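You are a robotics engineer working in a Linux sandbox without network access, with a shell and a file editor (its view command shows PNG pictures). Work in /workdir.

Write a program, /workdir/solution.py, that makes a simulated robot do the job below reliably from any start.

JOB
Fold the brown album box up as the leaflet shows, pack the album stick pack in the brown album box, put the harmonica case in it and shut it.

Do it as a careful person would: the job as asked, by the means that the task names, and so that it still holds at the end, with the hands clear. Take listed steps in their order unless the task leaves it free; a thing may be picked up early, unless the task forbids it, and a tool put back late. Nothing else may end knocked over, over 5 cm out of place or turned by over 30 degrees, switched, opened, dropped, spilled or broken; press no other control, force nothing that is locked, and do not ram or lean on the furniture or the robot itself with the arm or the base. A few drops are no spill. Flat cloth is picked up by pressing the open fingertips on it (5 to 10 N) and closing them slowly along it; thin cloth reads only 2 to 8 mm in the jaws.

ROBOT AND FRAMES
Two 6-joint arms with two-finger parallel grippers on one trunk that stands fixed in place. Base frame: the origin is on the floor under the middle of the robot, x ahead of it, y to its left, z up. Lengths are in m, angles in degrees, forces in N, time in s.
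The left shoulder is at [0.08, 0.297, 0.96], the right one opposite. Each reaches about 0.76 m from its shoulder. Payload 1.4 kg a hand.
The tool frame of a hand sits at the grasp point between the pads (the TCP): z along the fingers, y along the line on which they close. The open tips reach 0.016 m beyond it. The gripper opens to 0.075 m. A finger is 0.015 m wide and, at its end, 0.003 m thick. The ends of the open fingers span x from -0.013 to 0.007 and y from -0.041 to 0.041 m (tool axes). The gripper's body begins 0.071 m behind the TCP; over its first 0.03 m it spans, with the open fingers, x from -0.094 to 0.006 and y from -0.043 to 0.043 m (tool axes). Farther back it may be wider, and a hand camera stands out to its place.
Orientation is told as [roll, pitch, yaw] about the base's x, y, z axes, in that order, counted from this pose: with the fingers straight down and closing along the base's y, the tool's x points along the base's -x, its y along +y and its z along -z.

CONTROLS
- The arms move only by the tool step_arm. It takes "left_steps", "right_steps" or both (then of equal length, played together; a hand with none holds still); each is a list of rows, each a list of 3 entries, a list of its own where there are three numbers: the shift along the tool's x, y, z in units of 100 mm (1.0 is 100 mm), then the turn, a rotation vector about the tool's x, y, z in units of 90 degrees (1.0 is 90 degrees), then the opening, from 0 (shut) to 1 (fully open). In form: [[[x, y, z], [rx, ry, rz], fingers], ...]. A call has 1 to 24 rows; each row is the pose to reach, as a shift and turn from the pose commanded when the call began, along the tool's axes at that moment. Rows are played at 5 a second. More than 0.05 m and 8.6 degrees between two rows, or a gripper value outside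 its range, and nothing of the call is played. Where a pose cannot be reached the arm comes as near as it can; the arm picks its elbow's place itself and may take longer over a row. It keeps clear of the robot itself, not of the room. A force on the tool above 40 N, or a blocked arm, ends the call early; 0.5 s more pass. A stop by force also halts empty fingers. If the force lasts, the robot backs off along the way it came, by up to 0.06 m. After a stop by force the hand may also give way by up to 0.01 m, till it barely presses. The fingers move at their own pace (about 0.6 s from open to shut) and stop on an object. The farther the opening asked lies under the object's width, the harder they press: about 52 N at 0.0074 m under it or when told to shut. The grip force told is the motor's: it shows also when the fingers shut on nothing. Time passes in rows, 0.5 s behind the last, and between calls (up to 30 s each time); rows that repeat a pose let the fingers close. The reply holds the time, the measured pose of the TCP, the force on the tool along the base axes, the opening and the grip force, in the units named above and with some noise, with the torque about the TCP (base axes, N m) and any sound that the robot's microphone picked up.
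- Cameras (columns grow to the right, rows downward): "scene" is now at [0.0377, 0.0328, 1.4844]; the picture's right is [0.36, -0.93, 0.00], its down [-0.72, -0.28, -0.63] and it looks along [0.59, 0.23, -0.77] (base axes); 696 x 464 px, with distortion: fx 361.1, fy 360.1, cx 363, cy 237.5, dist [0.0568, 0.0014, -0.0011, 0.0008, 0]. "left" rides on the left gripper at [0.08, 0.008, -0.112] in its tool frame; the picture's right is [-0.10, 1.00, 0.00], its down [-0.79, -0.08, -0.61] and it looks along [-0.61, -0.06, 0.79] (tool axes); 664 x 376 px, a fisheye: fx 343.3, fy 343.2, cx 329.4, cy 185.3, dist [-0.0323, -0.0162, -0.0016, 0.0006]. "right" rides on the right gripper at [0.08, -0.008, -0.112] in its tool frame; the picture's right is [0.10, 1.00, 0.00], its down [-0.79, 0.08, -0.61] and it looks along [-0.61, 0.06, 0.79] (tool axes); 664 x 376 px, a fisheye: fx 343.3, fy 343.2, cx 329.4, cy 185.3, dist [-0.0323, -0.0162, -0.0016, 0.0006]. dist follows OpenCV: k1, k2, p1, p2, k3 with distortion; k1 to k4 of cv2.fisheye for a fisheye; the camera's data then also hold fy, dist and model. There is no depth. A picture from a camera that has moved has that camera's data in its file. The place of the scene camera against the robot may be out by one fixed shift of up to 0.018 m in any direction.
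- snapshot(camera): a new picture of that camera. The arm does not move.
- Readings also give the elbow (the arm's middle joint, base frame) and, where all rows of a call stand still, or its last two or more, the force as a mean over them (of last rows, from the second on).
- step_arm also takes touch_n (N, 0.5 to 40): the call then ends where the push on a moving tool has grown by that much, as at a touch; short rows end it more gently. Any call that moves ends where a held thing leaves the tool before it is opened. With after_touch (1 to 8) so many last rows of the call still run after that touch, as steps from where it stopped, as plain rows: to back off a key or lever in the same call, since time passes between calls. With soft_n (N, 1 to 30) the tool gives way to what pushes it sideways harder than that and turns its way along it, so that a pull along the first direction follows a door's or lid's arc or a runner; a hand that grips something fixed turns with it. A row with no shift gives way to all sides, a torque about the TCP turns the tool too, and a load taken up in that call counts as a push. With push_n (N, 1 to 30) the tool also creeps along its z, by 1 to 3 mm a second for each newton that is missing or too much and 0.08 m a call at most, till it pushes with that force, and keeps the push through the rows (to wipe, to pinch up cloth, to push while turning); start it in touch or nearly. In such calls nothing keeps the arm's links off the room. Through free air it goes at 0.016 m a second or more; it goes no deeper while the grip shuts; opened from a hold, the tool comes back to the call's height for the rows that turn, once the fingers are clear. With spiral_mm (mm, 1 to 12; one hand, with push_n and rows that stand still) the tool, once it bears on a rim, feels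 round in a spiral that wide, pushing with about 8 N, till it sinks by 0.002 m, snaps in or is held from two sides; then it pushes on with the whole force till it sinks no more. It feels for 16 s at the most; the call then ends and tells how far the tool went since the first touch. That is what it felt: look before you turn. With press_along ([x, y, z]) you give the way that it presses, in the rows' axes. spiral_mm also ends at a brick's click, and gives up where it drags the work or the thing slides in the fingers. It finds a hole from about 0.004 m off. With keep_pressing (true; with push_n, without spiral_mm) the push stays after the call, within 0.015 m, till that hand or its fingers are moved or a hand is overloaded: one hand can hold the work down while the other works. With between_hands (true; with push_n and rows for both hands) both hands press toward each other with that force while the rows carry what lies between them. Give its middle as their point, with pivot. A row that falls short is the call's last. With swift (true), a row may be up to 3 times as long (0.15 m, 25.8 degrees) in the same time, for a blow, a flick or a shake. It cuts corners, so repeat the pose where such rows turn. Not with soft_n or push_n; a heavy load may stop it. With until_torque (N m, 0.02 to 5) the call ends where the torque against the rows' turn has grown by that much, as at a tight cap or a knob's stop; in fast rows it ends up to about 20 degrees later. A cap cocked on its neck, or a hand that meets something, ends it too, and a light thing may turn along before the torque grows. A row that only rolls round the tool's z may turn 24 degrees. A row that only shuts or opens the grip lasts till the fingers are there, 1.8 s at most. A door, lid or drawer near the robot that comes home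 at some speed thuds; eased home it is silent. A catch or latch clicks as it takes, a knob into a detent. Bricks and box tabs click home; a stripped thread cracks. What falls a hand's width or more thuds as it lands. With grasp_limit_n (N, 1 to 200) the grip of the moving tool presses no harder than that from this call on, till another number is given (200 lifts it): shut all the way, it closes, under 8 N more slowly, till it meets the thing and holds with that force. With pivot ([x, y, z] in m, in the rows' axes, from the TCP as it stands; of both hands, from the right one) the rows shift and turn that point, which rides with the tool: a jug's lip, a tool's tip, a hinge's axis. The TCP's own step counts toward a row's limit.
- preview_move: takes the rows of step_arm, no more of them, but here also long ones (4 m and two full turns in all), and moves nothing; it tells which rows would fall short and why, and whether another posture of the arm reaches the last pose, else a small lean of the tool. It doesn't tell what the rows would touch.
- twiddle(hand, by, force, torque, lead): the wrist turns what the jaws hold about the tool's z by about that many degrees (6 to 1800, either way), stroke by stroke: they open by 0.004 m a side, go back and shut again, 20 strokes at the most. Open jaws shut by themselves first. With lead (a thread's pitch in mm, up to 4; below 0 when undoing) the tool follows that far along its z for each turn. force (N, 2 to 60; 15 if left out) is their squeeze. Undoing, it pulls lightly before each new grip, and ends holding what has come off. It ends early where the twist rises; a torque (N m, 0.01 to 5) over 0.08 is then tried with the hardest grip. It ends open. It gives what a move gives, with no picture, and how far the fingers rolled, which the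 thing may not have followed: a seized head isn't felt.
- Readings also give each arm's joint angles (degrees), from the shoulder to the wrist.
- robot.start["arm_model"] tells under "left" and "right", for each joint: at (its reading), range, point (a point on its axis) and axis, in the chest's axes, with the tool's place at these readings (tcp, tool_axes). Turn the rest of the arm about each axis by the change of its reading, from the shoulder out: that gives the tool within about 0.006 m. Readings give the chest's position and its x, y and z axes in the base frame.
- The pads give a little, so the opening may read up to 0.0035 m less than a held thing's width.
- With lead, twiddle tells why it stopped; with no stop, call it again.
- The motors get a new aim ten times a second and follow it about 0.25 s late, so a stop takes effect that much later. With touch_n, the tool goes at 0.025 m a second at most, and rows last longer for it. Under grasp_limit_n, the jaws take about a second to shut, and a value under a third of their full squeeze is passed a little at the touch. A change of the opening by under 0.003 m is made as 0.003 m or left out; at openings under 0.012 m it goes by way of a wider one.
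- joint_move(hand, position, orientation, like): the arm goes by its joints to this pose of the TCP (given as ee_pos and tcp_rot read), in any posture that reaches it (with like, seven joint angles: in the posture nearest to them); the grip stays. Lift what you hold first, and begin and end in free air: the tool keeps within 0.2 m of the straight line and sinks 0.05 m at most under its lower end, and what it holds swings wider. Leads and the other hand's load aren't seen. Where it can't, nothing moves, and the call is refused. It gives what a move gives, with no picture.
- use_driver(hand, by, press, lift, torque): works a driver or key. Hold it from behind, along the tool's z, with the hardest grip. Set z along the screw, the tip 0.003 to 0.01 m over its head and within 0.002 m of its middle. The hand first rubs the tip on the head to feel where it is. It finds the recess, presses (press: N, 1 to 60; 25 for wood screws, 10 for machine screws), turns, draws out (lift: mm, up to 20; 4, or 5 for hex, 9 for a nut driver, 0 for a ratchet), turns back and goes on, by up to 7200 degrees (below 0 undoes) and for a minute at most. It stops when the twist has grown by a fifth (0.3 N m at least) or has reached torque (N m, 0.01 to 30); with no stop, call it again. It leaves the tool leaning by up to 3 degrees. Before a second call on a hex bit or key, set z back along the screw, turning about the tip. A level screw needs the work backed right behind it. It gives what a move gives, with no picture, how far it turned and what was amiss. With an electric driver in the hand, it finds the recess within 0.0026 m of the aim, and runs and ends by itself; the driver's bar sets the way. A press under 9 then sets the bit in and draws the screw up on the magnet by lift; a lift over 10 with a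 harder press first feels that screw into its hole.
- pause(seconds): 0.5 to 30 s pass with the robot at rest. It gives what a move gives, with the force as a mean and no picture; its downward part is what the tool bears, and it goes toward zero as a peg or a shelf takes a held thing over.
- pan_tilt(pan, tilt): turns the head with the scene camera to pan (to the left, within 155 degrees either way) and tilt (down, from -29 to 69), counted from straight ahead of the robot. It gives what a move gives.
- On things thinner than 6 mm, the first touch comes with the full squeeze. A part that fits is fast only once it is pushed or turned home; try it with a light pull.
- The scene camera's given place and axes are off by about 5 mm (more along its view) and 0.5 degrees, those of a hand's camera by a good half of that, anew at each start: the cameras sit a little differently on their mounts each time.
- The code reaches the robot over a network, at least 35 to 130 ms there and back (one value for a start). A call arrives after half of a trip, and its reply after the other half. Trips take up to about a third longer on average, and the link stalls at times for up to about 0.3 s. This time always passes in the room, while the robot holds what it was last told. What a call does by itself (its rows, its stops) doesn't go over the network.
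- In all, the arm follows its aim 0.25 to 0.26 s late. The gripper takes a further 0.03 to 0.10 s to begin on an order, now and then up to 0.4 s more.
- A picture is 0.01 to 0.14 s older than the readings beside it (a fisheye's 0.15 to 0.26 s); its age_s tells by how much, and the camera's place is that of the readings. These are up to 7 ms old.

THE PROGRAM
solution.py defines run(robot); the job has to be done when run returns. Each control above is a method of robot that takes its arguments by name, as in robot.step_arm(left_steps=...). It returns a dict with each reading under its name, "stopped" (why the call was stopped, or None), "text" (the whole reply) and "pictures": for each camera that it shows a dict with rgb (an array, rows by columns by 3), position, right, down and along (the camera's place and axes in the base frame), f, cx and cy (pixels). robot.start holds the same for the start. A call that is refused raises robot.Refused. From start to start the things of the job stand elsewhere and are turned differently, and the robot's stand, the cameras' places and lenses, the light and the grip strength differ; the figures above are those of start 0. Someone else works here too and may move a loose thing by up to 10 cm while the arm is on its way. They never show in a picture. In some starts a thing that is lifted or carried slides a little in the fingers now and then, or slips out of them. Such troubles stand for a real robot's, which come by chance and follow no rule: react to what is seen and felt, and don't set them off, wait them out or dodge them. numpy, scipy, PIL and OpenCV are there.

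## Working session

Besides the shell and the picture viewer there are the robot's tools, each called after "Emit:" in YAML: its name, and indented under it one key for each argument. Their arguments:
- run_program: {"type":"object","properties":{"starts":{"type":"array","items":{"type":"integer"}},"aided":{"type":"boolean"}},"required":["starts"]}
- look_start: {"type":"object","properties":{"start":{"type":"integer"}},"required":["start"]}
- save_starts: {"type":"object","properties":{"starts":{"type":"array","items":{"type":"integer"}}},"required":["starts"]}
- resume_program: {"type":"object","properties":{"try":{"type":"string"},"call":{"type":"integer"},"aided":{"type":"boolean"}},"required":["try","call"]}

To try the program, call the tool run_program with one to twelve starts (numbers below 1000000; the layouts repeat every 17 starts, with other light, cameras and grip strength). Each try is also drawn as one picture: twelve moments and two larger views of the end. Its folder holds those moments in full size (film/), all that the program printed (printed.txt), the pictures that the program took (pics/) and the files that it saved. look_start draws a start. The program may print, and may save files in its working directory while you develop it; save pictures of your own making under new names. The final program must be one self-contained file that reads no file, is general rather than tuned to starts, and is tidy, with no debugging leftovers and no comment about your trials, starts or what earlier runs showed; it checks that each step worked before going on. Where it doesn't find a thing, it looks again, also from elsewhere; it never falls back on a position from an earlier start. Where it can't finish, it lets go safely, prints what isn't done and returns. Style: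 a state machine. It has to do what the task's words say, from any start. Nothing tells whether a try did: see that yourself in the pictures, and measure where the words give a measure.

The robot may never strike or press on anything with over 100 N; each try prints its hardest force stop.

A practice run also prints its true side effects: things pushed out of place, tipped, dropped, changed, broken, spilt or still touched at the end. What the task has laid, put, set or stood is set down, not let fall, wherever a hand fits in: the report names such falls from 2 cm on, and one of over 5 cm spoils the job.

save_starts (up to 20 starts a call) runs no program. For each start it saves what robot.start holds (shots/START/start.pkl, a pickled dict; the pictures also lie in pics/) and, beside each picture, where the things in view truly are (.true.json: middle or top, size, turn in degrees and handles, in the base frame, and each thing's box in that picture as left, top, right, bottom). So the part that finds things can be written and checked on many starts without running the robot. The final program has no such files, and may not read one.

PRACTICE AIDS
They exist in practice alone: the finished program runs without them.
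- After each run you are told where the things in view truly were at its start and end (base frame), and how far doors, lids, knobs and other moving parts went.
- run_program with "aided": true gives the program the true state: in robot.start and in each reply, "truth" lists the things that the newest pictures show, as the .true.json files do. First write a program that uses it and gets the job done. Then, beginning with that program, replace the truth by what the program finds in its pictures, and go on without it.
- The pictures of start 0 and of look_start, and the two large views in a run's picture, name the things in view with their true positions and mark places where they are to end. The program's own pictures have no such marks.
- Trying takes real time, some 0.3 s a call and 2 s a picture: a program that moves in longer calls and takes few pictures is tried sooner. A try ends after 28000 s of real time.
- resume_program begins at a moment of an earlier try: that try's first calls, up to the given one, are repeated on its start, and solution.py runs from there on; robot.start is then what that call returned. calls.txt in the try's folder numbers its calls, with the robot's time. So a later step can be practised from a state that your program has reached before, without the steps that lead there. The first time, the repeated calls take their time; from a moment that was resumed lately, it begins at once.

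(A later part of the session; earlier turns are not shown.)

Emit:
run_program:
  starts: [102,103,104,105,106,107,108,109,110,112,113,114]

```text
start 102: the program ran to its end; ended at 1001 s after 493 calls; force stops 0; side effects: none; picture: runs/101_start102/film.png
truly, at the start (base frame, m): brown album box middle [0.436, 0.229, 0.741], turned 41.0 degrees; album stick pack middle [0.543, -0.026, 0.749], turned 178.0 degrees; brown album box inside top [0.435, 0.231, 0.743], turned 41.0 degrees; harmonica case middle [0.638, 0.041, 0.751], turned -84.0 degrees; brown album box back wall middle [0.366, 0.31, 0.741], turned to -0.0 degrees (shut 90.0, open 0.0); brown album box left back ear middle [0.275, 0.23, 0.741], turned to 0.0 degrees (shut 90.0, open 0.0); brown album box left side middle [0.344, 0.15, 0.741], turned to 0.0 degrees (shut 90.0, open 0.0); brown album box right back ear middle [0.458, 0.388, 0.741], turned to 0.0 degrees (shut 90.0, open 0.0); brown album box lid middle [0.3, 0.386, 0.741], turned to 0.0 degrees (shut 90.0, open 0.0); brown album box right side middle [0.527, 0.309, 0.741], turned to 0.0 degrees (shut 90.0, open 0.0); brown album box front wall middle [0.505, 0.149, 0.741], turned to -0.0 degrees (shut 90.0, open 0.0); brown album box left lid wing middle [0.214, 0.316, 0.741], turned to 0.0 degrees (shut 90.0, open 0.0); brown album box right lid wing middle [0.382, 0.461, 0.741], turned to 0.0 degrees (shut 90.0, open 0.0); brown album box wall top middle [0.524, 0.128, 0.741], turned to -0.0 degrees (shut 90.0, open 0.0); brown album box left front ear middle [0.415, 0.069, 0.741], turned to -0.0 degrees (shut 90.0, open 0.0); album box leaflet middle [0.565, 0.46, 0.873], turned -45.0 degrees
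truly, at the end (base frame, m): brown album box middle [0.506, 0.041, 0.741], turned 26.0 degrees; album stick pack middle [0.469, 0.035, 0.752], turned 117.0 degrees; brown album box inside top [0.505, 0.043, 0.743], turned 26.0 degrees; harmonica case middle [0.531, 0.066, 0.754], turned -64.0 degrees; album box leaflet middle [0.568, 0.463, 0.873], turned -45.0 degrees; teal band t-shirt middle [0.112, 0.846, 0.776], its own corners (two of the hem, then the upper outer ends) [[0.053, 0.899, 0.745], [0.109, 0.853, 0.745], [0.077, 0.741, 0.745], [0.127, 0.939, 0.745]], the middle of its top edge [0.155, 0.77, 0.749], 21% lying open; shirt basket middle [0.103, 0.841, 0.785], turned -135.0 degrees
truly, parts that move: brown album box back wall turns from 90 (shut) to 0 (open) degrees: -0 at the start, -1.1 to 90.5 on the way, 87.6 at the end; brown album box left back ear turns from 90 (shut) to 0 (open) degrees: 0 at the start, -8.9 to 150.9 on the way, 89.5 at the end; brown album box left side turns from 90 (shut) to 0 (open) degrees: 0 at the start, 0 to 140.3 on the way, 90.3 at the end; brown album box right back ear turns from 90 (shut) to 0 (open) degrees: 0 at the start, -8.7 to 158.9 on the way, 89.4 at the end; brown album box lid turns from 90 (shut) to 0 (open) degrees: 0 at the start, -4 to 94.9 on the way, 94.9 at the end; brown album box right side turns from 90 (shut) to 0 (open) degrees: 0 at the start, 0 to 140.2 on the way, 89.7 at the end; brown album box front wall turns from 90 (shut) to 0 (open) degrees: -0 at the start, -0 to 91 on the way, 89.4 at the end; brown album box left lid wing turns from 90 (shut) to 0 (open) degrees: 0 at the start, 0 to 158.6 on the way, 93.4 at the end
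The box is folded, packed and shut.

start 103: the program ran to its end; ended at 1053 s after 534 calls; force stops 1, the hardest at 40 N; side effects: none; picture: runs/101_start103/film.png
truly, at the start (base frame, m): brown album box middle [0.481, 0.075, 0.741], turned 52.0 degrees; album stick pack middle [0.709, -0.166, 0.749], turned -33.0 degrees; brown album box inside top [0.48, 0.076, 0.743], turned 52.0 degrees; harmonica case middle [0.709, -0.038, 0.751], turned 41.0 degrees; brown album box lid middle [0.318, 0.202, 0.741], turned to 0.0 degrees (shut 90.0, open 0.0); brown album box back wall middle [0.397, 0.14, 0.741], turned to -0.0 degrees (shut 90.0, open 0.0); brown album box right lid wing middle [0.384, 0.292, 0.741], turned to 0.0 degrees (shut 90.0, open 0.0); brown album box left lid wing middle [0.247, 0.117, 0.741], turned to 0.0 degrees (shut 90.0, open 0.0); brown album box right back ear middle [0.472, 0.235, 0.741], turned to 0.0 degrees (shut 90.0, open 0.0); brown album box left back ear middle [0.323, 0.045, 0.741], turned to 0.0 degrees (shut 90.0, open 0.0); brown album box lid flap middle [0.242, 0.262, 0.741], turned to 0.0 degrees (shut 90.0, open 0.0); brown album box left side middle [0.406, -0.021, 0.741], turned to 0.0 degrees (shut 90.0, open 0.0); brown album box left front ear middle [0.491, -0.087, 0.741], turned to -0.0 degrees (shut 90.0, open 0.0); brown album box right side middle [0.556, 0.17, 0.741], turned to 0.0 degrees (shut 90.0, open 0.0); brown album box front wall middle [0.565, 0.009, 0.741], turned to -0.0 degrees (shut 90.0, open 0.0); brown album box wall top middle [0.587, -0.008, 0.741], turned to -0.0 degrees (shut 90.0, open 0.0)
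truly, at the end (base frame, m): brown album box middle [0.473, 0.096, 0.741], turned 27.0 degrees; album stick pack middle [0.436, 0.092, 0.752], turned -62.0 degrees; brown album box inside top [0.472, 0.098, 0.743], turned 27.0 degrees; harmonica case middle [0.493, 0.12, 0.754], turned 116.0 degrees; teal band t-shirt middle [0.218, 0.74, 0.776], its own corners (two of the hem, then the upper outer ends) [[0.159, 0.793, 0.745], [0.216, 0.747, 0.745], [0.183, 0.635, 0.745], [0.234, 0.833, 0.745]], the middle of its top edge [0.261, 0.664, 0.749], 21% lying open; shirt basket middle [0.209, 0.735, 0.785], turned -135.0 degrees
truly, parts that move: brown album box lid turns from 90 (shut) to 0 (open) degrees: 0 at the start, -3.2 to 94.9 on the way, 94.9 at the end; brown album box back wall turns from 90 (shut) to 0 (open) degrees: -0 at the start, -0.6 to 90.6 on the way, 87.6 at the end; brown album box right lid wing turns from 90 (shut) to 0 (open) degrees: 0 at the start, 0 to 158.2 on the way, 92.7 at the end; brown album box left lid wing turns from 90 (shut) to 0 (open) degrees: 0 at the start, 0 to 159.2 on the way, 93.5 at the end; brown album box right back ear turns from 90 (shut) to 0 (open) degrees: 0 at the start, -11.4 to 156.4 on the way, 89.6 at the end; brown album box left back ear turns from 90 (shut) to 0 (open) degrees: 0 at the start, -6.5 to 157.4 on the way, 89.4 at the end; brown album box lid flap turns from 90 (shut) to 0 (open) degrees: 0 at the start, 0 to 107.9 on the way, 84.8 at the end; brown album box left side turns from 90 (shut) to 0 (open) degrees: 0 at the start, 0 to 137.7 on the way, 89.7 at the end
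The box is folded, packed and shut.

start 104: the program ran to its end; ended at 1257 s after 629 calls; force stops 1, the hardest at 40 N; side effects: merch box on the floor; album stick on the floor; harmonica case on the floor; picture: runs/101_start104/film.png
truly, at the start (base frame, m): brown album box middle [0.349, 0.063, 0.741], turned 42.0 degrees; album stick pack middle [0.506, -0.15, 0.749], turned 166.0 degrees; brown album box inside top [0.348, 0.064, 0.743], turned 42.0 degrees; harmonica case middle [0.6, -0.013, 0.751], turned 167.0 degrees; brown album box back wall middle [0.278, 0.142, 0.741], turned to -0.0 degrees (shut 90.0, open 0.0); brown album box right side middle [0.439, 0.144, 0.741], turned to 0.0 degrees (shut 90.0, open 0.0); brown album box right back ear middle [0.368, 0.222, 0.741], turned to 0.0 degrees (shut 90.0, open 0.0); brown album box left side middle [0.259, -0.018, 0.741], turned to 0.0 degrees (shut 90.0, open 0.0); brown album box left back ear middle [0.188, 0.06, 0.741], turned to 0.0 degrees (shut 90.0, open 0.0); brown album box front wall middle [0.42, -0.016, 0.741], turned to -0.0 degrees (shut 90.0, open 0.0); brown album box lid middle [0.21, 0.217, 0.741], turned to 0.0 degrees (shut 90.0, open 0.0); brown album box wall top middle [0.439, -0.037, 0.741], turned to -0.0 degrees (shut 90.0, open 0.0); brown album box right lid wing middle [0.29, 0.293, 0.741], turned to 0.0 degrees (shut 90.0, open 0.0); brown album box right front ear middle [0.511, 0.064, 0.741], turned to -0.0 degrees (shut 90.0, open 0.0); brown album box left lid wing middle [0.126, 0.145, 0.741], turned to 0.0 degrees (shut 90.0, open 0.0); brown album box left front ear middle [0.331, -0.098, 0.741], turned to -0.0 degrees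 (shut 90.0, open 0.0)
truly, at the end (base frame, m): brown album box middle [0.523, -0.207, 0.1], turned 176.0 degrees; album stick pack middle [0.798, -0.176, 0.009], turned -97.0 degrees; brown album box inside top [0.524, -0.206, 0.1], turned 176.0 degrees; harmonica case middle [0.7, -0.221, 0.011], turned 34.0 degrees; album box leaflet middle [0.495, 0.389, 0.873], turned -45.0 degrees
truly, parts that move: brown album box back wall turns from 90 (shut) to 0 (open) degrees: -0 at the start, -1.5 to 90.6 on the way, 36.1 at the end; brown album box right side turns from 90 (shut) to 0 (open) degrees: 0 at the start, 0 to 140.5 on the way, 90 at the end; brown album box right back ear turns from 90 (shut) to 0 (open) degrees: 0 at the start, -12.3 to 157.6 on the way, 89.7 at the end; brown album box left side turns from 90 (shut) to 0 (open) degrees: 0 at the start, 0 to 140.9 on the way, 89.7 at the end; brown album box left back ear turns from 90 (shut) to 0 (open) degrees: 0 at the start, -10.2 to 155 on the way, 85.3 at the end; brown album box front wall turns from 90 (shut) to 0 (open) degrees: -0 at the start, -0 to 91.1 on the way, 89.4 at the end; brown album box lid turns from 90 (shut) to 0 (open) degrees: 0 at the start, -0.1 to 90.2 on the way, 43.6 at the end; brown album box wall top turns from 90 (shut) to 0 (open) degrees: -0 at the start, -0 to 97.1 on the way, 90.1 at the end
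Stopped, as the box is not found as it should be. Not done: tuck the flap in and press the lid shut; make sure that the lid stays shut.

start 105: the program ran to its end; ended at 646 s after 322 calls; force stops 1, the hardest at 40 N; side effects: none; picture: runs/101_start105/film.png
truly, at the start (base frame, m): brown album box middle [0.417, 0.083, 0.741], turned 58.0 degrees; album stick pack middle [0.533, -0.17, 0.749], turned -127.0 degrees; brown album box inside top [0.415, 0.084, 0.743], turned 58.0 degrees; harmonica case middle [0.644, -0.049, 0.751], turned -38.0 degrees; brown album box right lid wing middle [0.299, 0.29, 0.741], turned to 0.0 degrees (shut 90.0, open 0.0); brown album box lid flap middle [0.16, 0.246, 0.741], turned to 0.0 degrees (shut 90.0, open 0.0); teal band t-shirt middle [0.112, 0.704, 0.776], its own corners (two of the hem, then the upper outer ends) [[0.053, 0.757, 0.745], [0.109, 0.712, 0.745], [0.077, 0.6, 0.745], [0.127, 0.798, 0.745]], the middle of its top edge [0.155, 0.629, 0.749], 21% lying open; shirt basket middle [0.103, 0.7, 0.785], turned -135.0 degrees; brown album box right back ear middle [0.392, 0.242, 0.741], turned to 0.0 degrees (shut 90.0, open 0.0); brown album box lid middle [0.242, 0.194, 0.741], turned to 0.0 degrees (shut 90.0, open 0.0); album box leaflet middle [0.565, 0.318, 0.873], turned -45.0 degrees; brown album box back wall middle [0.327, 0.14, 0.741], turned to -0.0 degrees (shut 90.0, open 0.0); brown album box right side middle [0.482, 0.185, 0.741], turned to 0.0 degrees (shut 90.0, open 0.0)
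truly, at the end (base frame, m): brown album box middle [0.411, 0.007, 0.752], turned 96.0 degrees; album stick pack middle [0.533, -0.17, 0.749], turned -127.0 degrees; brown album box inside top [0.409, 0.007, 0.753], turned 96.0 degrees; harmonica case middle [0.645, -0.049, 0.751], turned -39.0 degrees; shirt basket middle [0.103, 0.7, 0.785], turned -135.0 degrees
truly, parts that move: brown album box right lid wing turns from 90 (shut) to 0 (open) degrees: 0 at the start, 0 to 0.3 on the way, 0.3 at the end; brown album box lid flap turns from 90 (shut) to 0 (open) degrees: 0 at the start, 0 to 0 on the way, 0 at the end; brown album box right back ear turns from 90 (shut) to 0 (open) degrees: 0 at the start, -13.4 to 0.3 on the way, -0.2 at the end; brown album box lid turns from 90 (shut) to 0 (open) degrees: 0 at the start, -0.2 to 4.2 on the way, 0.7 at the end; brown album box back wall turns from 90 (shut) to 0 (open) degrees: -0 at the start, -0.6 to 2.3 on the way, 1.1 at the end; brown album box right side turns from 90 (shut) to 0 (open) degrees: 0 at the start, 0 to 142.4 on the way, 84.4 at the end; brown album box left side turns from 90 (shut) to 0 (open) degrees: 0 at the start, 0 to 142.4 on the way, 84.2 at the end; brown album box left back ear turns from 90 (shut) to 0 (open) degrees: 0 at the start, -13.4 to 0.2 on the way, 0.2 at the end
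Stopped, as it did not come right in several tries. Not done: turn the ears in; roll the front wall over the ears and lock it; make sure that the front wall is locked; pack the items; draw an item nearer; fold the lid's wings and flap; bring the lid over; tuck the flap in and press the lid shut; make sure that the lid stays shut.

start 106: the program ran to its end; ended at 1047 s after 505 calls; force stops 0; side effects: none; picture: runs/101_start106/film.png
truly, at the start (base frame, m): brown album box middle [0.345, 0.139, 0.741], turned 53.0 degrees; album stick pack middle [0.515, -0.06, 0.749], turned 87.0 degrees; brown album box inside top [0.344, 0.14, 0.743], turned 53.0 degrees; harmonica case middle [0.607, -0.002, 0.751], turned -37.0 degrees; brown album box back wall middle [0.26, 0.204, 0.741], turned to -0.0 degrees (shut 90.0, open 0.0); brown album box left front ear middle [0.357, -0.022, 0.741], turned to -0.0 degrees (shut 90.0, open 0.0); brown album box right back ear middle [0.334, 0.299, 0.741], turned to 0.0 degrees (shut 90.0, open 0.0); brown album box right side middle [0.418, 0.235, 0.741], turned to 0.0 degrees (shut 90.0, open 0.0); brown album box left side middle [0.271, 0.043, 0.741], turned to 0.0 degrees (shut 90.0, open 0.0); brown album box lid middle [0.18, 0.265, 0.741], turned to 0.0 degrees (shut 90.0, open 0.0); brown album box right lid wing middle [0.245, 0.355, 0.741], turned to 0.0 degrees (shut 90.0, open 0.0); album box leaflet middle [0.495, 0.389, 0.873], turned -45.0 degrees; brown album box left back ear middle [0.187, 0.107, 0.741], turned to 0.0 degrees (shut 90.0, open 0.0); brown album box front wall middle [0.429, 0.075, 0.741], turned to -0.0 degrees (shut 90.0, open 0.0); brown album box wall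 top middle [0.451, 0.058, 0.741], turned to -0.0 degrees (shut 90.0, open 0.0); brown album box inner wall middle [0.473, 0.041, 0.741], turned to 0.0 degrees (shut 90.0, open 0.0)
truly, at the end (base frame, m): brown album box middle [0.477, -0.075, 0.741], turned 27.0 degrees; album stick pack middle [0.436, -0.087, 0.752], turned 115.0 degrees; brown album box inside top [0.476, -0.073, 0.743], turned 27.0 degrees; harmonica case middle [0.503, -0.048, 0.754], turned -65.0 degrees; album box leaflet middle [0.495, 0.389, 0.873], turned -45.0 degrees; teal band t-shirt middle [0.041, 0.775, 0.776], its own corners (two of the hem, then the upper outer ends) [[-0.018, 0.828, 0.745], [0.039, 0.783, 0.745], [0.006, 0.671, 0.745], [0.057, 0.868, 0.745]], the middle of its top edge [0.084, 0.699, 0.749], 21% lying open; shirt basket middle [0.032, 0.771, 0.785], turned -135.0 degrees
truly, parts that move: brown album box back wall turns from 90 (shut) to 0 (open) degrees: -0 at the start, -1.2 to 90.5 on the way, 87.6 at the end; brown album box left front ear turns from 90 (shut) to 0 (open) degrees: -0 at the start, -16.5 to 148.3 on the way, 89.6 at the end; brown album box right back ear turns from 90 (shut) to 0 (open) degrees: 0 at the start, -17.4 to 157.2 on the way, 89.4 at the end; brown album box right side turns from 90 (shut) to 0 (open) degrees: 0 at the start, 0 to 143.9 on the way, 89.7 at the end; brown album box left side turns from 90 (shut) to 0 (open) degrees: 0 at the start, 0 to 143.7 on the way, 89.7 at the end; brown album box lid turns from 90 (shut) to 0 (open) degrees: 0 at the start, -1.3 to 94.9 on the way, 94.9 at the end; brown album box right lid wing turns from 90 (shut) to 0 (open) degrees: 0 at the start, 0 to 161.2 on the way, 94.7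 at the end; brown album box left back ear turns from 90 (shut) to 0 (open) degrees: 0 at the start, -16.8 to 149.1 on the way, 89.4 at the end
The box is folded, packed and shut.

start 107: the program ran to its end; ended at 988 s after 474 calls; force stops 1, the hardest at 40 N; side effects: none; picture: runs/101_start107/film.png
truly, at the start (base frame, m): brown album box middle [0.358, 0.062, 0.741], turned 52.0 degrees; album stick pack middle [0.585, -0.154, 0.749], turned 17.0 degrees; brown album box inside top [0.357, 0.063, 0.743], turned 52.0 degrees; harmonica case middle [0.633, -0.07, 0.751], turned -50.0 degrees; brown album box back wall middle [0.275, 0.128, 0.741], turned to -0.0 degrees (shut 90.0, open 0.0); brown album box left back ear middle [0.2, 0.033, 0.741], turned to 0.0 degrees (shut 90.0, open 0.0); brown album box left side middle [0.283, -0.033, 0.741], turned to 0.0 degrees (shut 90.0, open 0.0); brown album box lid middle [0.196, 0.191, 0.741], turned to 0.0 degrees (shut 90.0, open 0.0); brown album box left lid wing middle [0.124, 0.106, 0.741], turned to 0.0 degrees (shut 90.0, open 0.0); brown album box right back ear middle [0.35, 0.222, 0.741], turned to 0.0 degrees (shut 90.0, open 0.0); brown album box right side middle [0.433, 0.157, 0.741], turned to 0.0 degrees (shut 90.0, open 0.0); brown album box front wall middle [0.441, -0.004, 0.741], turned to -0.0 degrees (shut 90.0, open 0.0); brown album box left front ear middle [0.367, -0.1, 0.741], turned to -0.0 degrees (shut 90.0, open 0.0); brown album box right lid wing middle [0.262, 0.28, 0.741], turned to 0.0 degrees (shut 90.0, open 0.0); brown album box wall top middle [0.463, -0.021, 0.741], turned to -0.0 degrees (shut 90.0, open 0.0); brown album box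 lid flap middle [0.12, 0.251, 0.741], turned to 0.0 degrees (shut 90.0, open 0.0)
truly, at the end (base frame, m): brown album box middle [0.484, -0.092, 0.741], turned 24.0 degrees; album stick pack middle [0.444, -0.103, 0.752], turned 114.0 degrees; brown album box inside top [0.483, -0.09, 0.743], turned 24.0 degrees; harmonica case middle [0.509, -0.069, 0.754], turned 115.0 degrees; teal band t-shirt middle [0.077, 0.74, 0.776], its own corners (two of the hem, then the upper outer ends) [[0.017, 0.793, 0.745], [0.074, 0.747, 0.745], [0.042, 0.635, 0.745], [0.092, 0.833, 0.745]], the middle of its top edge [0.12, 0.664, 0.749], 21% lying open; shirt basket middle [0.068, 0.735, 0.785], turned -135.0 degrees; album box leaflet middle [0.536, 0.359, 0.873], turned -44.0 degrees
truly, parts that move: brown album box back wall turns from 90 (shut) to 0 (open) degrees: -0 at the start, -0.7 to 90.5 on the way, 87.6 at the end; brown album box left back ear turns from 90 (shut) to 0 (open) degrees: 0 at the start, -13.9 to 157.3 on the way, 89.4 at the end; brown album box left side turns from 90 (shut) to 0 (open) degrees: 0 at the start, 0 to 142.6 on the way, 89.7 at the end; brown album box lid turns from 90 (shut) to 0 (open) degrees: 0 at the start, -4.1 to 94.9 on the way, 94.9 at the end; brown album box left lid wing turns from 90 (shut) to 0 (open) degrees: 0 at the start, 0 to 160.9 on the way, 94.3 at the end; brown album box right back ear turns from 90 (shut) to 0 (open) degrees: 0 at the start, -9.9 to 157.8 on the way, 89.4 at the end; brown album box right side turns from 90 (shut) to 0 (open) degrees: 0 at the start, 0 to 140.8 on the way, 89.8 at the end; brown album box front wall turns from 90 (shut) to 0 (open) degrees: -0 at the start, -0 to 90.9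 on the way, 89.4 at the end
The box is folded, packed and shut.

start 108: the program ran to its end; ended at 1375 s after 696 calls; force stops 2, the hardest at 40 N; side effects: none; picture: runs/101_start108/film.png
truly, at the start (base frame, m): brown album box middle [0.461, 0.149, 0.741], turned -7.0 degrees; album stick pack middle [0.399, -0.164, 0.749], turned -86.0 degrees; brown album box inside top [0.461, 0.151, 0.743], turned -7.0 degrees; harmonica case middle [0.554, -0.102, 0.751], turned -162.0 degrees; brown album box left side middle [0.34, 0.164, 0.741], turned to 0.0 degrees (shut 90.0, open 0.0); brown album box left front ear middle [0.328, 0.057, 0.741], turned to -0.0 degrees (shut 90.0, open 0.0); brown album box left back ear middle [0.353, 0.269, 0.741], turned to 0.0 degrees (shut 90.0, open 0.0); brown album box front wall middle [0.448, 0.044, 0.741], turned to -0.0 degrees (shut 90.0, open 0.0); brown album box wall top middle [0.445, 0.016, 0.741], turned to -0.0 degrees (shut 90.0, open 0.0); brown album box inner wall middle [0.441, -0.011, 0.741], turned to 0.0 degrees (shut 90.0, open 0.0); brown album box back wall middle [0.473, 0.255, 0.741], turned to -0.0 degrees (shut 90.0, open 0.0); brown album box left lid wing middle [0.376, 0.372, 0.741], turned to 0.0 degrees (shut 90.0, open 0.0); brown album box right side middle [0.581, 0.135, 0.741], turned to 0.0 degrees (shut 90.0, open 0.0); brown album box lid middle [0.486, 0.355, 0.741], turned to 0.0 degrees (shut 90.0, open 0.0); brown album box right front ear middle [0.568, 0.028, 0.741], turned to -0.0 degrees (shut 90.0, open 0.0); brown album box right back ear middle [0.593, 0.24, 0.741], turned to 0.0 degrees (shut 90.0, open 0.0)
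truly, at the end (base frame, m): brown album box middle [0.494, -0.02, 0.741], turned 28.0 degrees; album stick pack middle [0.452, -0.024, 0.752], turned -61.0 degrees; brown album box inside top [0.493, -0.019, 0.743], turned 28.0 degrees; harmonica case middle [0.516, 0.011, 0.754], turned -64.0 degrees
truly, parts that move: brown album box left side turns from 90 (shut) to 0 (open) degrees: 0 at the start, 0 to 138.6 on the way, 89.9 at the end; brown album box left front ear turns from 90 (shut) to 0 (open) degrees: -0 at the start, -6 to 148.4 on the way, 89.6 at the end; brown album box left back ear turns from 90 (shut) to 0 (open) degrees: 0 at the start, -6.2 to 158.3 on the way, 89.4 at the end; brown album box front wall turns from 90 (shut) to 0 (open) degrees: -0 at the start, -0 to 91 on the way, 89.4 at the end; brown album box wall top turns from 90 (shut) to 0 (open) degrees: -0 at the start, -0 to 94.1 on the way, 85 at the end; brown album box inner wall turns from 90 (shut) to 0 (open) degrees: 0 at the start, 0 to 108.3 on the way, 94.1 at the end; brown album box back wall turns from 90 (shut) to 0 (open) degrees: -0 at the start, -1 to 90.6 on the way, 87.6 at the end; brown album box left lid wing turns from 90 (shut) to 0 (open) degrees: 0 at the start, 0 to 160.6 on the way, 94.4 at the end
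The box is folded, packed and shut.

start 109: the program ran to its end; ended at 1252 s after 622 calls; force stops 0; side effects: none; picture: runs/101_start109/film.png
truly, at the start (base frame, m): brown album box middle [0.431, 0.163, 0.741], turned 17.0 degrees; album stick pack middle [0.396, -0.156, 0.749], turned 145.0 degrees; brown album box inside top [0.43, 0.165, 0.743], turned 17.0 degrees; harmonica case middle [0.489, -0.124, 0.751], turned 87.0 degrees; brown album box left front ear middle [0.346, 0.025, 0.741], turned to -0.0 degrees (shut 90.0, open 0.0); brown album box left back ear middle [0.284, 0.229, 0.741], turned to 0.0 degrees (shut 90.0, open 0.0); brown album box left side middle [0.315, 0.128, 0.741], turned to 0.0 degrees (shut 90.0, open 0.0); brown album box inner wall middle [0.478, 0.009, 0.741], turned to -0.0 degrees (shut 90.0, open 0.0); brown album box wall top middle [0.47, 0.035, 0.741], turned to -0.0 degrees (shut 90.0, open 0.0); brown album box front wall middle [0.462, 0.061, 0.741], turned to -0.0 degrees (shut 90.0, open 0.0); brown album box back wall middle [0.4, 0.265, 0.741], turned to -0.0 degrees (shut 90.0, open 0.0); brown album box left lid wing middle [0.264, 0.332, 0.741], turned to 0.0 degrees (shut 90.0, open 0.0); brown album box lid middle [0.371, 0.362, 0.741], turned to -0.0 degrees (shut 90.0, open 0.0); brown album box right back ear middle [0.516, 0.3, 0.741], turned to 0.0 degrees (shut 90.0, open 0.0); brown album box right side middle [0.547, 0.198, 0.741], turned to 0.0 degrees (shut 90.0, open 0.0); brown album box lid flap middle [0.343, 0.454, 0.741], turned to 0.0 degrees (shut 90.0, open 0.0)
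truly, at the end (base frame, m): brown album box middle [0.501, 0.005, 0.741], turned 29.0 degrees; album stick pack middle [0.463, 0.0, 0.752], turned 120.0 degrees; brown album box inside top [0.5, 0.006, 0.743], turned 29.0 degrees; harmonica case middle [0.529, 0.032, 0.754], turned 119.0 degrees
truly, parts that move: brown album box left front ear turns from 90 (shut) to 0 (open) degrees: -0 at the start, -6.2 to 148.9 on the way, 89.6 at the end; brown album box left back ear turns from 90 (shut) to 0 (open) degrees: 0 at the start, -6.4 to 153.9 on the way, 89.4 at the end; brown album box left side turns from 90 (shut) to 0 (open) degrees: 0 at the start, 0 to 138.7 on the way, 90 at the end; brown album box inner wall turns from 90 (shut) to 0 (open) degrees: -0 at the start, -0 to 109.7 on the way, 96.6 at the end; brown album box wall top turns from 90 (shut) to 0 (open) degrees: -0 at the start, -0 to 94.2 on the way, 82.5 at the end; brown album box front wall turns from 90 (shut) to 0 (open) degrees: -0 at the start, -0 to 91.1 on the way, 89.5 at the end; brown album box back wall turns from 90 (shut) to 0 (open) degrees: -0 at the start, -1.3 to 90.6 on the way, 87.6 at the end; brown album box left lid wing turns from 90 (shut) to 0 (open) degrees: 0 at the start, 0 to 160.2 on the way, 93.4 at the end
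The box is folded, packed and shut.

start 110: the program ran to its end; ended at 1103 s after 539 calls; force stops 0; side effects: none; picture: runs/101_start110/film.png
truly, at the start (base frame, m): brown album box middle [0.33, 0.163, 0.741], turned 22.0 degrees; album stick pack middle [0.495, -0.068, 0.749], turned -80.0 degrees; brown album box inside top [0.329, 0.164, 0.743], turned 22.0 degrees; harmonica case middle [0.593, 0.068, 0.751], turned -25.0 degrees; brown album box back wall middle [0.29, 0.262, 0.741], turned to -0.0 degrees (shut 90.0, open 0.0); brown album box left side middle [0.217, 0.118, 0.741], turned to 0.0 degrees (shut 90.0, open 0.0); brown album box left back ear middle [0.178, 0.217, 0.741], turned to 0.0 degrees (shut 90.0, open 0.0); brown album box front wall middle [0.369, 0.064, 0.741], turned to -0.0 degrees (shut 90.0, open 0.0); brown album box right side middle [0.442, 0.207, 0.741], turned to 0.0 degrees (shut 90.0, open 0.0); brown album box left front ear middle [0.256, 0.018, 0.741], turned to -0.0 degrees (shut 90.0, open 0.0); brown album box wall top middle [0.379, 0.038, 0.741], turned to -0.0 degrees (shut 90.0, open 0.0); brown album box right back ear middle [0.403, 0.306, 0.741], turned to 0.0 degrees (shut 90.0, open 0.0); brown album box lid middle [0.253, 0.356, 0.741], turned to 0.0 degrees (shut 90.0, open 0.0); brown album box left lid wing middle [0.149, 0.318, 0.741], turned to 0.0 degrees (shut 90.0, open 0.0); brown album box inner wall middle [0.389, 0.012, 0.741], turned to 0.0 degrees (shut 90.0, open 0.0); brown album box right front ear middle [0.482, 0.107, 0.741], turned to -0.0 degrees (shut 90.0, open 0.0)
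truly, at the end (base frame, m): brown album box middle [0.493, -0.032, 0.741], turned 24.0 degrees; album stick pack middle [0.458, -0.047, 0.752], turned -66.0 degrees; brown album box inside top [0.492, -0.031, 0.743], turned 24.0 degrees; harmonica case middle [0.518, -0.011, 0.754], turned -68.0 degrees; album box leaflet middle [0.534, 0.427, 0.873], turned -46.0 degrees; teal band t-shirt middle [0.077, 0.811, 0.776], its own corners (two of the hem, then the upper outer ends) [[0.017, 0.863, 0.745], [0.074, 0.818, 0.745], [0.042, 0.706, 0.745], [0.092, 0.904, 0.745]], the middle of its top edge [0.12, 0.735, 0.749], 21% lying open; shirt basket middle [0.068, 0.806, 0.785], turned -135.0 degrees
truly, parts that move: brown album box back wall turns from 90 (shut) to 0 (open) degrees: -0 at the start, -2.5 to 90.5 on the way, 87.6 at the end; brown album box left side turns from 90 (shut) to 0 (open) degrees: 0 at the start, 0 to 138 on the way, 90.4 at the end; brown album box left back ear turns from 90 (shut) to 0 (open) degrees: 0 at the start, -7.2 to 156.5 on the way, 89.5 at the end; brown album box front wall turns from 90 (shut) to 0 (open) degrees: -0 at the start, -0 to 91.3 on the way, 89.5 at the end; brown album box right side turns from 90 (shut) to 0 (open) degrees: 0 at the start, 0 to 138.2 on the way, 89.7 at the end; brown album box left front ear turns from 90 (shut) to 0 (open) degrees: -0 at the start, -7.2 to 147.1 on the way, 89.6 at the end; brown album box wall top turns from 90 (shut) to 0 (open) degrees: -0 at the start, -0.1 to 87.3 on the way, 82.6 at the end; brown album box right back ear turns from 90 (shut) to 0 (open) degrees: 0 at the start, -5.5 to 157.5 on the way, 89.4 at the end
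The box is folded, packed and shut.

start 112: the program ran to its end; ended at 1124 s after 549 calls; force stops 1, the hardest at 40 N; side effects: none; picture: runs/101_start112/film.png
truly, at the start (base frame, m): brown album box middle [0.396, 0.147, 0.741], turned 2.0 degrees; album stick pack middle [0.41, -0.117, 0.749], turned -62.0 degrees; brown album box inside top [0.396, 0.149, 0.743], turned 2.0 degrees; harmonica case middle [0.539, -0.065, 0.751], turned 98.0 degrees; brown album box left lid wing middle [0.279, 0.354, 0.741], turned to 0.0 degrees (shut 90.0, open 0.0); brown album box lid flap middle [0.388, 0.451, 0.741], turned to 0.0 degrees (shut 90.0, open 0.0); brown album box lid middle [0.39, 0.354, 0.741], turned to 0.0 degrees (shut 90.0, open 0.0); brown album box left back ear middle [0.272, 0.249, 0.741], turned to 0.0 degrees (shut 90.0, open 0.0); brown album box back wall middle [0.393, 0.253, 0.741], turned to -0.0 degrees (shut 90.0, open 0.0); brown album box right lid wing middle [0.501, 0.36, 0.741], turned to 0.0 degrees (shut 90.0, open 0.0); brown album box left side middle [0.275, 0.144, 0.741], turned to 0.0 degrees (shut 90.0, open 0.0); cooler power button middle [0.639, -0.463, 0.76], slid to -0.0 (shut 0.0, open 0.001); brown album box right back ear middle [0.514, 0.256, 0.741], turned to 0.0 degrees (shut 90.0, open 0.0); cooler speed button middle [0.668, -0.432, 0.76], slid to -0.0 (shut 0.0, open 0.001)
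truly, at the end (base frame, m): brown album box middle [0.385, 0.094, 0.741], turned 7.0 degrees; album stick pack middle [0.35, 0.099, 0.752], turned -84.0 degrees; brown album box inside top [0.385, 0.096, 0.743], turned 7.0 degrees; harmonica case middle [0.42, 0.108, 0.754], turned 96.0 degrees; desk mat middle [0.194, -0.844, 0.751], turned 180.0 degrees
truly, parts that move: brown album box left lid wing turns from 90 (shut) to 0 (open) degrees: 0 at the start, 0 to 160 on the way, 94 at the end; brown album box lid flap turns from 90 (shut) to 0 (open) degrees: 0 at the start, 0 to 107.9 on the way, 86.3 at the end; brown album box lid turns from 90 (shut) to 0 (open) degrees: 0 at the start, -2.8 to 93.7 on the way, 93.7 at the end; brown album box left back ear turns from 90 (shut) to 0 (open) degrees: 0 at the start, -4.8 to 158.4 on the way, 89.5 at the end; brown album box back wall turns from 90 (shut) to 0 (open) degrees: -0 at the start, -0.9 to 90.6 on the way, 88.8 at the end; brown album box right lid wing turns from 90 (shut) to 0 (open) degrees: 0 at the start, 0 to 164 on the way, 97.1 at the end; brown album box left side turns from 90 (shut) to 0 (open) degrees: 0 at the start, 0 to 136.6 on the way, 89.5 at the end; cooler power button slides from 0 (shut) to 1 (open) mm: -0 at the start, -0 to -0 on the way, -0 at the end
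The box is folded, packed and shut.

start 113: the program ran to its end; ended at 1146 s after 566 calls; force stops 2, the hardest at 40 N; side effects: none; picture: runs/101_start113/film.png
truly, at the start (base frame, m): brown album box middle [0.4, 0.17, 0.741], turned 61.0 degrees; album stick pack middle [0.555, -0.096, 0.749], turned -173.0 degrees; brown album box inside top [0.398, 0.17, 0.743], turned 61.0 degrees; harmonica case middle [0.646, 0.053, 0.751], turned -166.0 degrees; brown album box back wall middle [0.307, 0.222, 0.741], turned to -0.0 degrees (shut 90.0, open 0.0); brown album box right back ear middle [0.367, 0.327, 0.741], turned to 0.0 degrees (shut 90.0, open 0.0); brown album box lid middle [0.219, 0.271, 0.741], turned to 0.0 degrees (shut 90.0, open 0.0); brown album box right lid wing middle [0.271, 0.37, 0.741], turned to 0.0 degrees (shut 90.0, open 0.0); brown album box right side middle [0.459, 0.275, 0.741], turned to 0.0 degrees (shut 90.0, open 0.0); brown album box left back ear middle [0.248, 0.116, 0.741], turned to 0.0 degrees (shut 90.0, open 0.0); brown album box left lid wing middle [0.162, 0.176, 0.741], turned to 0.0 degrees (shut 90.0, open 0.0); brown album box left side middle [0.34, 0.064, 0.741], turned to 0.0 degrees (shut 90.0, open 0.0); brown album box lid flap middle [0.135, 0.319, 0.741], turned to 0.0 degrees (shut 90.0, open 0.0); brown album box front wall middle [0.492, 0.117, 0.741], turned to -0.0 degrees (shut 90.0, open 0.0); brown album box right front ear middle [0.553, 0.222, 0.741], turned to -0.0 degrees (shut 90.0, open 0.0); brown album box wall top middle [0.517, 0.104, 0.741], turned to -0.0 degrees (shut 90.0, open 0.0)
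truly, at the end (base frame, m): brown album box middle [0.507, 0.038, 0.741], turned 24.0 degrees; album stick pack middle [0.469, 0.027, 0.752], turned -66.0 degrees; brown album box inside top [0.507, 0.04, 0.743], turned 24.0 degrees; harmonica case middle [0.538, 0.061, 0.754], turned 114.0 degrees; album box leaflet middle [0.568, 0.462, 0.873], turned -46.0 degrees; teal band t-shirt middle [0.112, 0.846, 0.776], its own corners (two of the hem, then the upper outer ends) [[0.053, 0.899, 0.745], [0.109, 0.853, 0.745], [0.077, 0.741, 0.745], [0.127, 0.939, 0.745]], the middle of its top edge [0.155, 0.77, 0.749], 21% lying open; shirt basket middle [0.103, 0.841, 0.785], turned -135.0 degrees
truly, parts that move: brown album box back wall turns from 90 (shut) to 0 (open) degrees: -0 at the start, -1.2 to 90.5 on the way, 87.6 at the end; brown album box right back ear turns from 90 (shut) to 0 (open) degrees: 0 at the start, -12 to 157.3 on the way, 89.6 at the end; brown album box lid turns from 90 (shut) to 0 (open) degrees: 0 at the start, -3.8 to 94.9 on the way, 94.9 at the end; brown album box right lid wing turns from 90 (shut) to 0 (open) degrees: 0 at the start, 0 to 161.9 on the way, 95 at the end; brown album box right side turns from 90 (shut) to 0 (open) degrees: 0 at the start, 0 to 141.8 on the way, 89.7 at the end; brown album box left back ear turns from 90 (shut) to 0 (open) degrees: 0 at the start, -10.1 to 149.7 on the way, 89.4 at the end; brown album box left lid wing turns from 90 (shut) to 0 (open) degrees: 0 at the start, 0 to 167.6 on the way, 99 at the end; brown album box left side turns from 90 (shut) to 0 (open) degrees: 0 at the start, 0 to 140.8 on the way, 89.7 at the end
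The box is folded, packed and shut.

start 114: the program ran to its end; ended at 1076 s after 526 calls; force stops 1, the hardest at 40 N; side effects: none; picture: runs/101_start114/film.png
truly, at the start (base frame, m): brown album box middle [0.347, 0.128, 0.741], turned 41.0 degrees; album stick pack middle [0.537, -0.05, 0.749], turned 77.0 degrees; brown album box inside top [0.346, 0.129, 0.743], turned 41.0 degrees; harmonica case middle [0.631, 0.054, 0.751], turned -36.0 degrees; brown album box left front ear middle [0.326, -0.033, 0.741], turned to -0.0 degrees (shut 90.0, open 0.0); brown album box left side middle [0.256, 0.048, 0.741], turned to 0.0 degrees (shut 90.0, open 0.0); brown album box inner wall middle [0.453, 0.006, 0.741], turned to 0.0 degrees (shut 90.0, open 0.0); brown album box wall top middle [0.435, 0.027, 0.741], turned to -0.0 degrees (shut 90.0, open 0.0); brown album box front wall middle [0.417, 0.048, 0.741], turned to -0.0 degrees (shut 90.0, open 0.0); brown album box back wall middle [0.277, 0.208, 0.741], turned to -0.0 degrees (shut 90.0, open 0.0); brown album box right back ear middle [0.368, 0.287, 0.741], turned to 0.0 degrees (shut 90.0, open 0.0); brown album box right side middle [0.438, 0.208, 0.741], turned to 0.0 degrees (shut 90.0, open 0.0); brown album box lid middle [0.21, 0.284, 0.741], turned to 0.0 degrees (shut 90.0, open 0.0); brown album box right lid wing middle [0.292, 0.359, 0.741], turned to 0.0 degrees (shut 90.0, open 0.0); brown album box left back ear middle [0.186, 0.128, 0.741], turned to 0.0 degrees (shut 90.0, open 0.0); album box leaflet middle [0.53, 0.424, 0.873], turned -45.0 degrees
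truly, at the end (base frame, m): brown album box middle [0.494, -0.023, 0.741], turned 27.0 degrees; album stick pack middle [0.45, -0.04, 0.752], turned 115.0 degrees; brown album box inside top [0.494, -0.021, 0.743], turned 27.0 degrees; harmonica case middle [0.52, 0.011, 0.754], turned -62.0 degrees; album box leaflet middle [0.53, 0.424, 0.873], turned -45.0 degrees; teal band t-shirt middle [0.077, 0.811, 0.776], its own corners (two of the hem, then the upper outer ends) [[0.017, 0.863, 0.745], [0.074, 0.818, 0.745], [0.042, 0.706, 0.745], [0.092, 0.904, 0.745]], the middle of its top edge [0.12, 0.735, 0.749], 21% lying open; shirt basket middle [0.068, 0.806, 0.785], turned -135.0 degrees
truly, parts that move: brown album box left front ear turns from 90 (shut) to 0 (open) degrees: -0 at the start, -9 to 145.9 on the way, 89.6 at the end; brown album box left side turns from 90 (shut) to 0 (open) degrees: 0 at the start, 0 to 138.9 on the way, 89.7 at the end; brown album box inner wall turns from 90 (shut) to 0 (open) degrees: 0 at the start, 0 to 108.2 on the way, 94.4 at the end; brown album box wall top turns from 90 (shut) to 0 (open) degrees: -0 at the start, -0.1 to 92 on the way, 84.9 at the end; brown album box front wall turns from 90 (shut) to 0 (open) degrees: -0 at the start, -0 to 91.4 on the way, 89.4 at the end; brown album box back wall turns from 90 (shut) to 0 (open) degrees: -0 at the start, -2.8 to 90.5 on the way, 87.6 at the end; brown album box right back ear turns from 90 (shut) to 0 (open) degrees: 0 at the start, -10.4 to 158.6 on the way, 89.4 at the end; brown album box right side turns from 90 (shut) to 0 (open) degrees: 0 at the start, 0 to 139.6 on the way, 89.7 at the end
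The box is folded, packed and shut.
```

View /workdir/runs/101_start104/film.png

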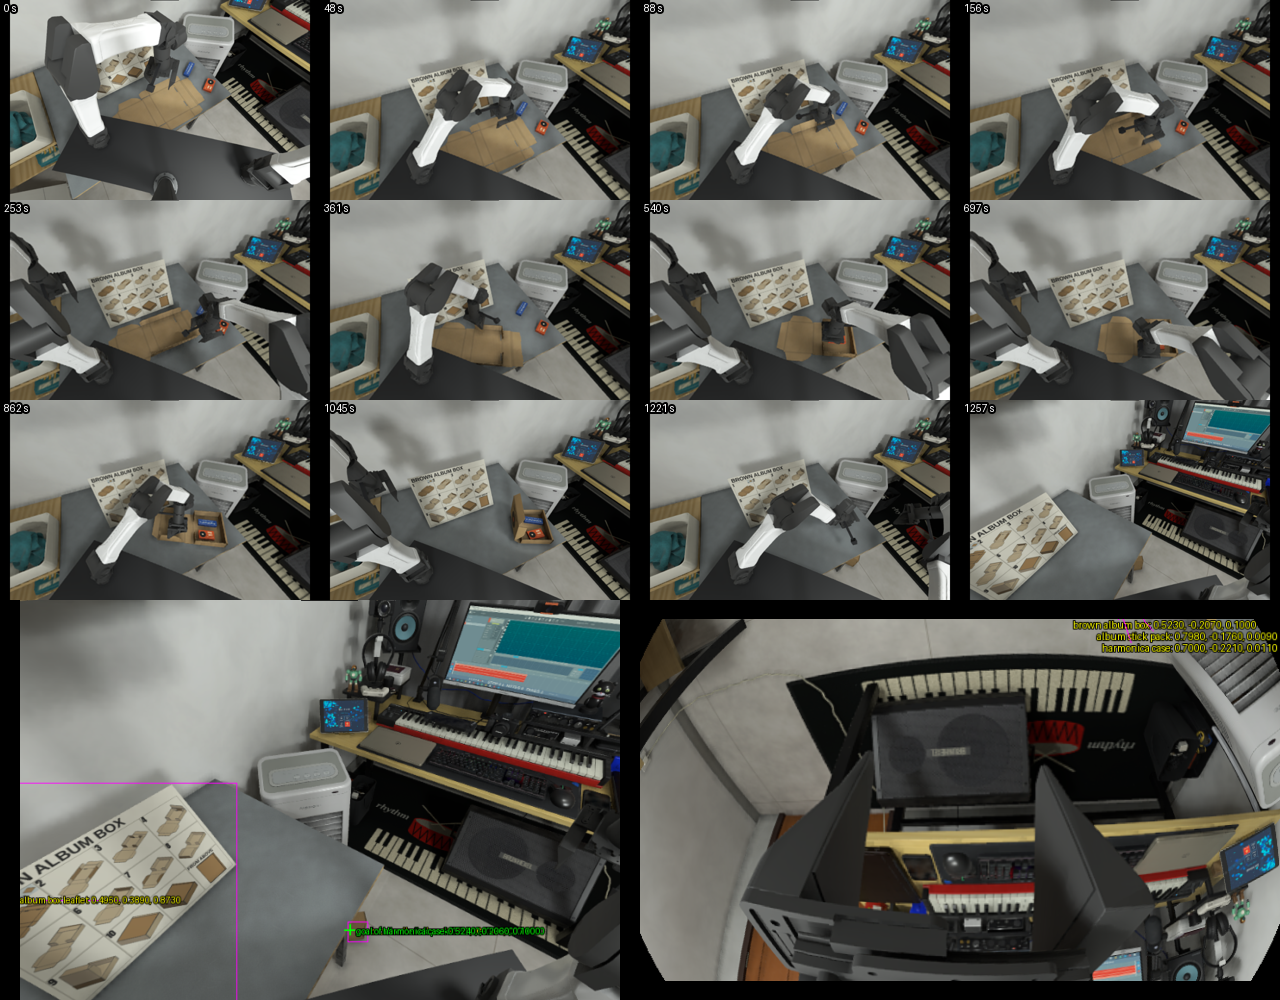

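```bash
cd /workdir; ls runs/101_start104/pics | grep png | tail -32 | tr '\n' ' '; echo; ls runs/101_start105/pics | grep png | tr '\n' ' '; cat dev/mont.py; tail -130 runs/101_start104/calls.txt | awk '{printf "%s:%s:%s ", $1,$2,substr($4,1,4)}'
```

```text
452_left.png 454_left.png 464_left.png 466_left.png 478_left.png 481_right.png 488_right.png 493_left.png 504_left.png 508_right.png 515_right.png 518_right.png 520_left.png 563_scene.png 565_right.png 585_right.png 594_right.png 608_right.png 609_right.png 612_right.png 615_right.png 624_right.png 638_right.png 639_right.png 641_right.png 643_right.png 652_right.png 662_right.png 665_scene.png 668_scene.png 671_scene.png 674_scene.png 
000_left.png 000_right.png 000_scene.png 006_scene.png 009_right.png 011_right.png 014_right.png 016_right.png 020_left.png 023_left.png 026_left.png 028_left.png 031_left.png 046_left.png 060_left.png 073_left.png 086_left.png 099_left.png 102_left.png 115_left.png 127_left.png 139_left.png 151_left.png 163_left.png 166_right.png 177_right.png 178_scene.png 181_left.png 189_left.png 191_left.png 196_scene.png 197_scene.png 199_left.png 201_left.png 206_scene.png 207_scene.png 209_left.png 211_left.png 215_scene.png 216_scene.png 218_left.png 220_left.png 224_scene.png 225_scene.png 227_left.png 229_left.png 233_scene.png 234_scene.png 236_left.png 238_left.png 242_scene.png 243_scene.png 245_left.png 247_left.png 251_scene.png 252_scene.png 254_left.png 256_left.png 260_scene.png 261_scene.png 263_left.png 265_left.png 269_scene.png 270_scene.png 272_left.png 274_left.png 278_scene.png 279_scene.png 281_left.png 283_left.png 287_scene.png 288_scene.png 290_left.png 292_left.png 296_scene.png 297_scene.png 299_left.png 301_left.png 305_scene.png 306_scene.png 308_left.png 310_left.png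 314_scene.png 315_scene.png 317_left.png 319_left.png 323_scene.png 324_scene.png 326_left.png 328_left.png 332_scene.png 333_scene.png 335_left.png 337_left.png 341_scene.png 342_scene.png 344_left.png 346_left.png 350_scene.png 351_scene.png 353_left.png 355_left.png 359_scene.png import sys,glob,cv2,numpy as np,os
# usage: mont.py run cols scale name...   (names: 004_left, film/03, or a glob)
if os.path.exists('/tmp/m.png'): os.remove('/tmp/m.png')
run=sorted(glob.glob('/workdir/runs/%s*'%(sys.argv[1] if sys.argv[1]!='-' else '')))[-1]; cols=int(sys.argv[2]); sc=float(sys.argv[3])
ims=[]
for n in sys.argv[4:]:
    crop=None
    if ':' in n: n,c=n.split(':'); crop=list(map(int,c.split(',')))
    fs=sorted(glob.glob(f'{run}/pics/{n}.png')+glob.glob(f'{run}/{n}.png')+glob.glob(f'{run}/{n}.jpg'))
    for f in fs:
        im=cv2.imread(f)
        if '/pics/' in f and 'scene' not in f: im=cv2.rotate(im,cv2.ROTATE_180)
        if crop: im=im[crop[1]:crop[3],crop[0]:crop[2]]
        im=cv2.resize(im,None,fx=sc,fy=sc,interpolation=cv2.INTER_AREA if sc<1 else cv2.INTER_CUBIC)
        cv2.putText(im,os.path.basename(f)[:-4],(3,14),0,0.5,(0,255,255),1); ims.append(im)
W=max(i.shape[1] for i in ims); rows=[]
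for k in range(0,len(ims),cols):
    g=ims[k:k+cols]; H=max(i.shape[0] for i in g); r=np.zeros((H,W*cols,3),np.uint8)
    for j,i in enumerate(g): r[:i.shape[0],j*W:j*W+i.shape[1]]=i
    rows.append(r)
cv2.imwrite('/tmp/m.png',np.vstack(rows))
500:1012.7:step 501:1013.9:step 502:1017.9:step 503:1019.7:step 504:1021.1:step 505:1022.4:step 506:1023.8:step 507:1025.2:step 508:1028.6:step 509:1031.9:step 510:1042.5:paus 511:1043.5:pan_ 512:1044.6:paus 513:1044.7:snap 514:1051.6:step 515:1051.7:snap 516:1056.6:step 517:1058.0:step 518:1059.2:step 519:1060.8:step 520:1062.5:step 521:1063.9:step 522:1065.1:step 523:1066.2:step 524:1067.4:step 525:1068.6:step 526:1069.8:step 527:1070.5:step 528:1073.1:step 529:1073.9:step 530:1074.8:step 531:1075.6:step 532:1076.4:step 533:1077.7:step 534:1080.8:step 535:1080.9:snap 536:1083.0:step 537:1083.8:step 538:1086.1:step 539:1087.5:step 540:1088.7:step 541:1089.5:step 542:1090.2:step 543:1091.2:step 544:1091.2:snap 545:1093.2:step 546:1094.0:step 547:1094.8:step 548:1095.5:step 549:1096.5:step 550:1097.7:step 551:1099.5:step 552:1100.8:step 553:1102.6:step 554:1104.0:step 555:1114.5:paus 556:1118.3:step 557:1118.4:snap 558:1121.7:snap 559:1123.7:step 560:1124.7:step 561:1124.8:snap 562:1126.7:step 563:1127.5:step 564:1127.6:snap 565:1129.5:step 566:1130.3:step 567:1132.5:step 568:1133.8:step 569:1134.8:step 570:1135.6:step 571:1136.6:step 572:1137.3:step 573:1137.4:snap 574:1139.9:step 575:1140.7:step 576:1141.4:step 577:1142.2:step 578:1143.2:step 579:1144.3:step 580:1146.1:step 581:1147.5:step 582:1149.3:step 583:1150.7:step 584:1161.2:paus 585:1165.2:step 586:1165.2:snap 587:1172.5:snap 588:1177.1:step 589:1177.2:snap 590:1180.2:step 591:1180.2:snap 592:1184.1:step 593:1184.9:step 594:1187.3:step 595:1188.7:step 596:1189.7:step 597:1190.5:step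 598:1191.5:step 599:1192.2:step 600:1192.3:snap 601:1195.3:step 602:1196.4:step 603:1197.1:step 604:1198.1:step 605:1198.9:step 606:1200.2:step 607:1202.1:step 608:1212.7:paus 609:1216.3:step 610:1216.3:snap 611:1219.5:pan_ 612:1220.6:paus 613:1220.6:snap 614:1225.2:pan_ 615:1226.2:paus 616:1226.3:snap 617:1231.2:pan_ 618:1232.3:paus 619:1232.3:snap 620:1237.0:pan_ 621:1238.1:paus 622:1238.2:snap 623:1242.4:step 624:1243.7:step 625:1245.3:step 626:1246.7:step 627:1248.2:step 628:1253.7:step 629:1257.2:step 
```

```bash
cd /workdir/dev; python3 mont.py 101_start104 3 0.62 563_scene 565_right 585_right 594_right 608_right 612_right 615_right 624_right 638_right 641_right 643_right 652_right; cp /tmp/m.png /tmp/m1.png; python3 mont.py 101_start105 3 0.62 151_left 163_left 166_right 177_right 178_scene 181_left 189_left 191_left 196_scene 199_left 201_left 206_scene
```

```text
(no output)
```

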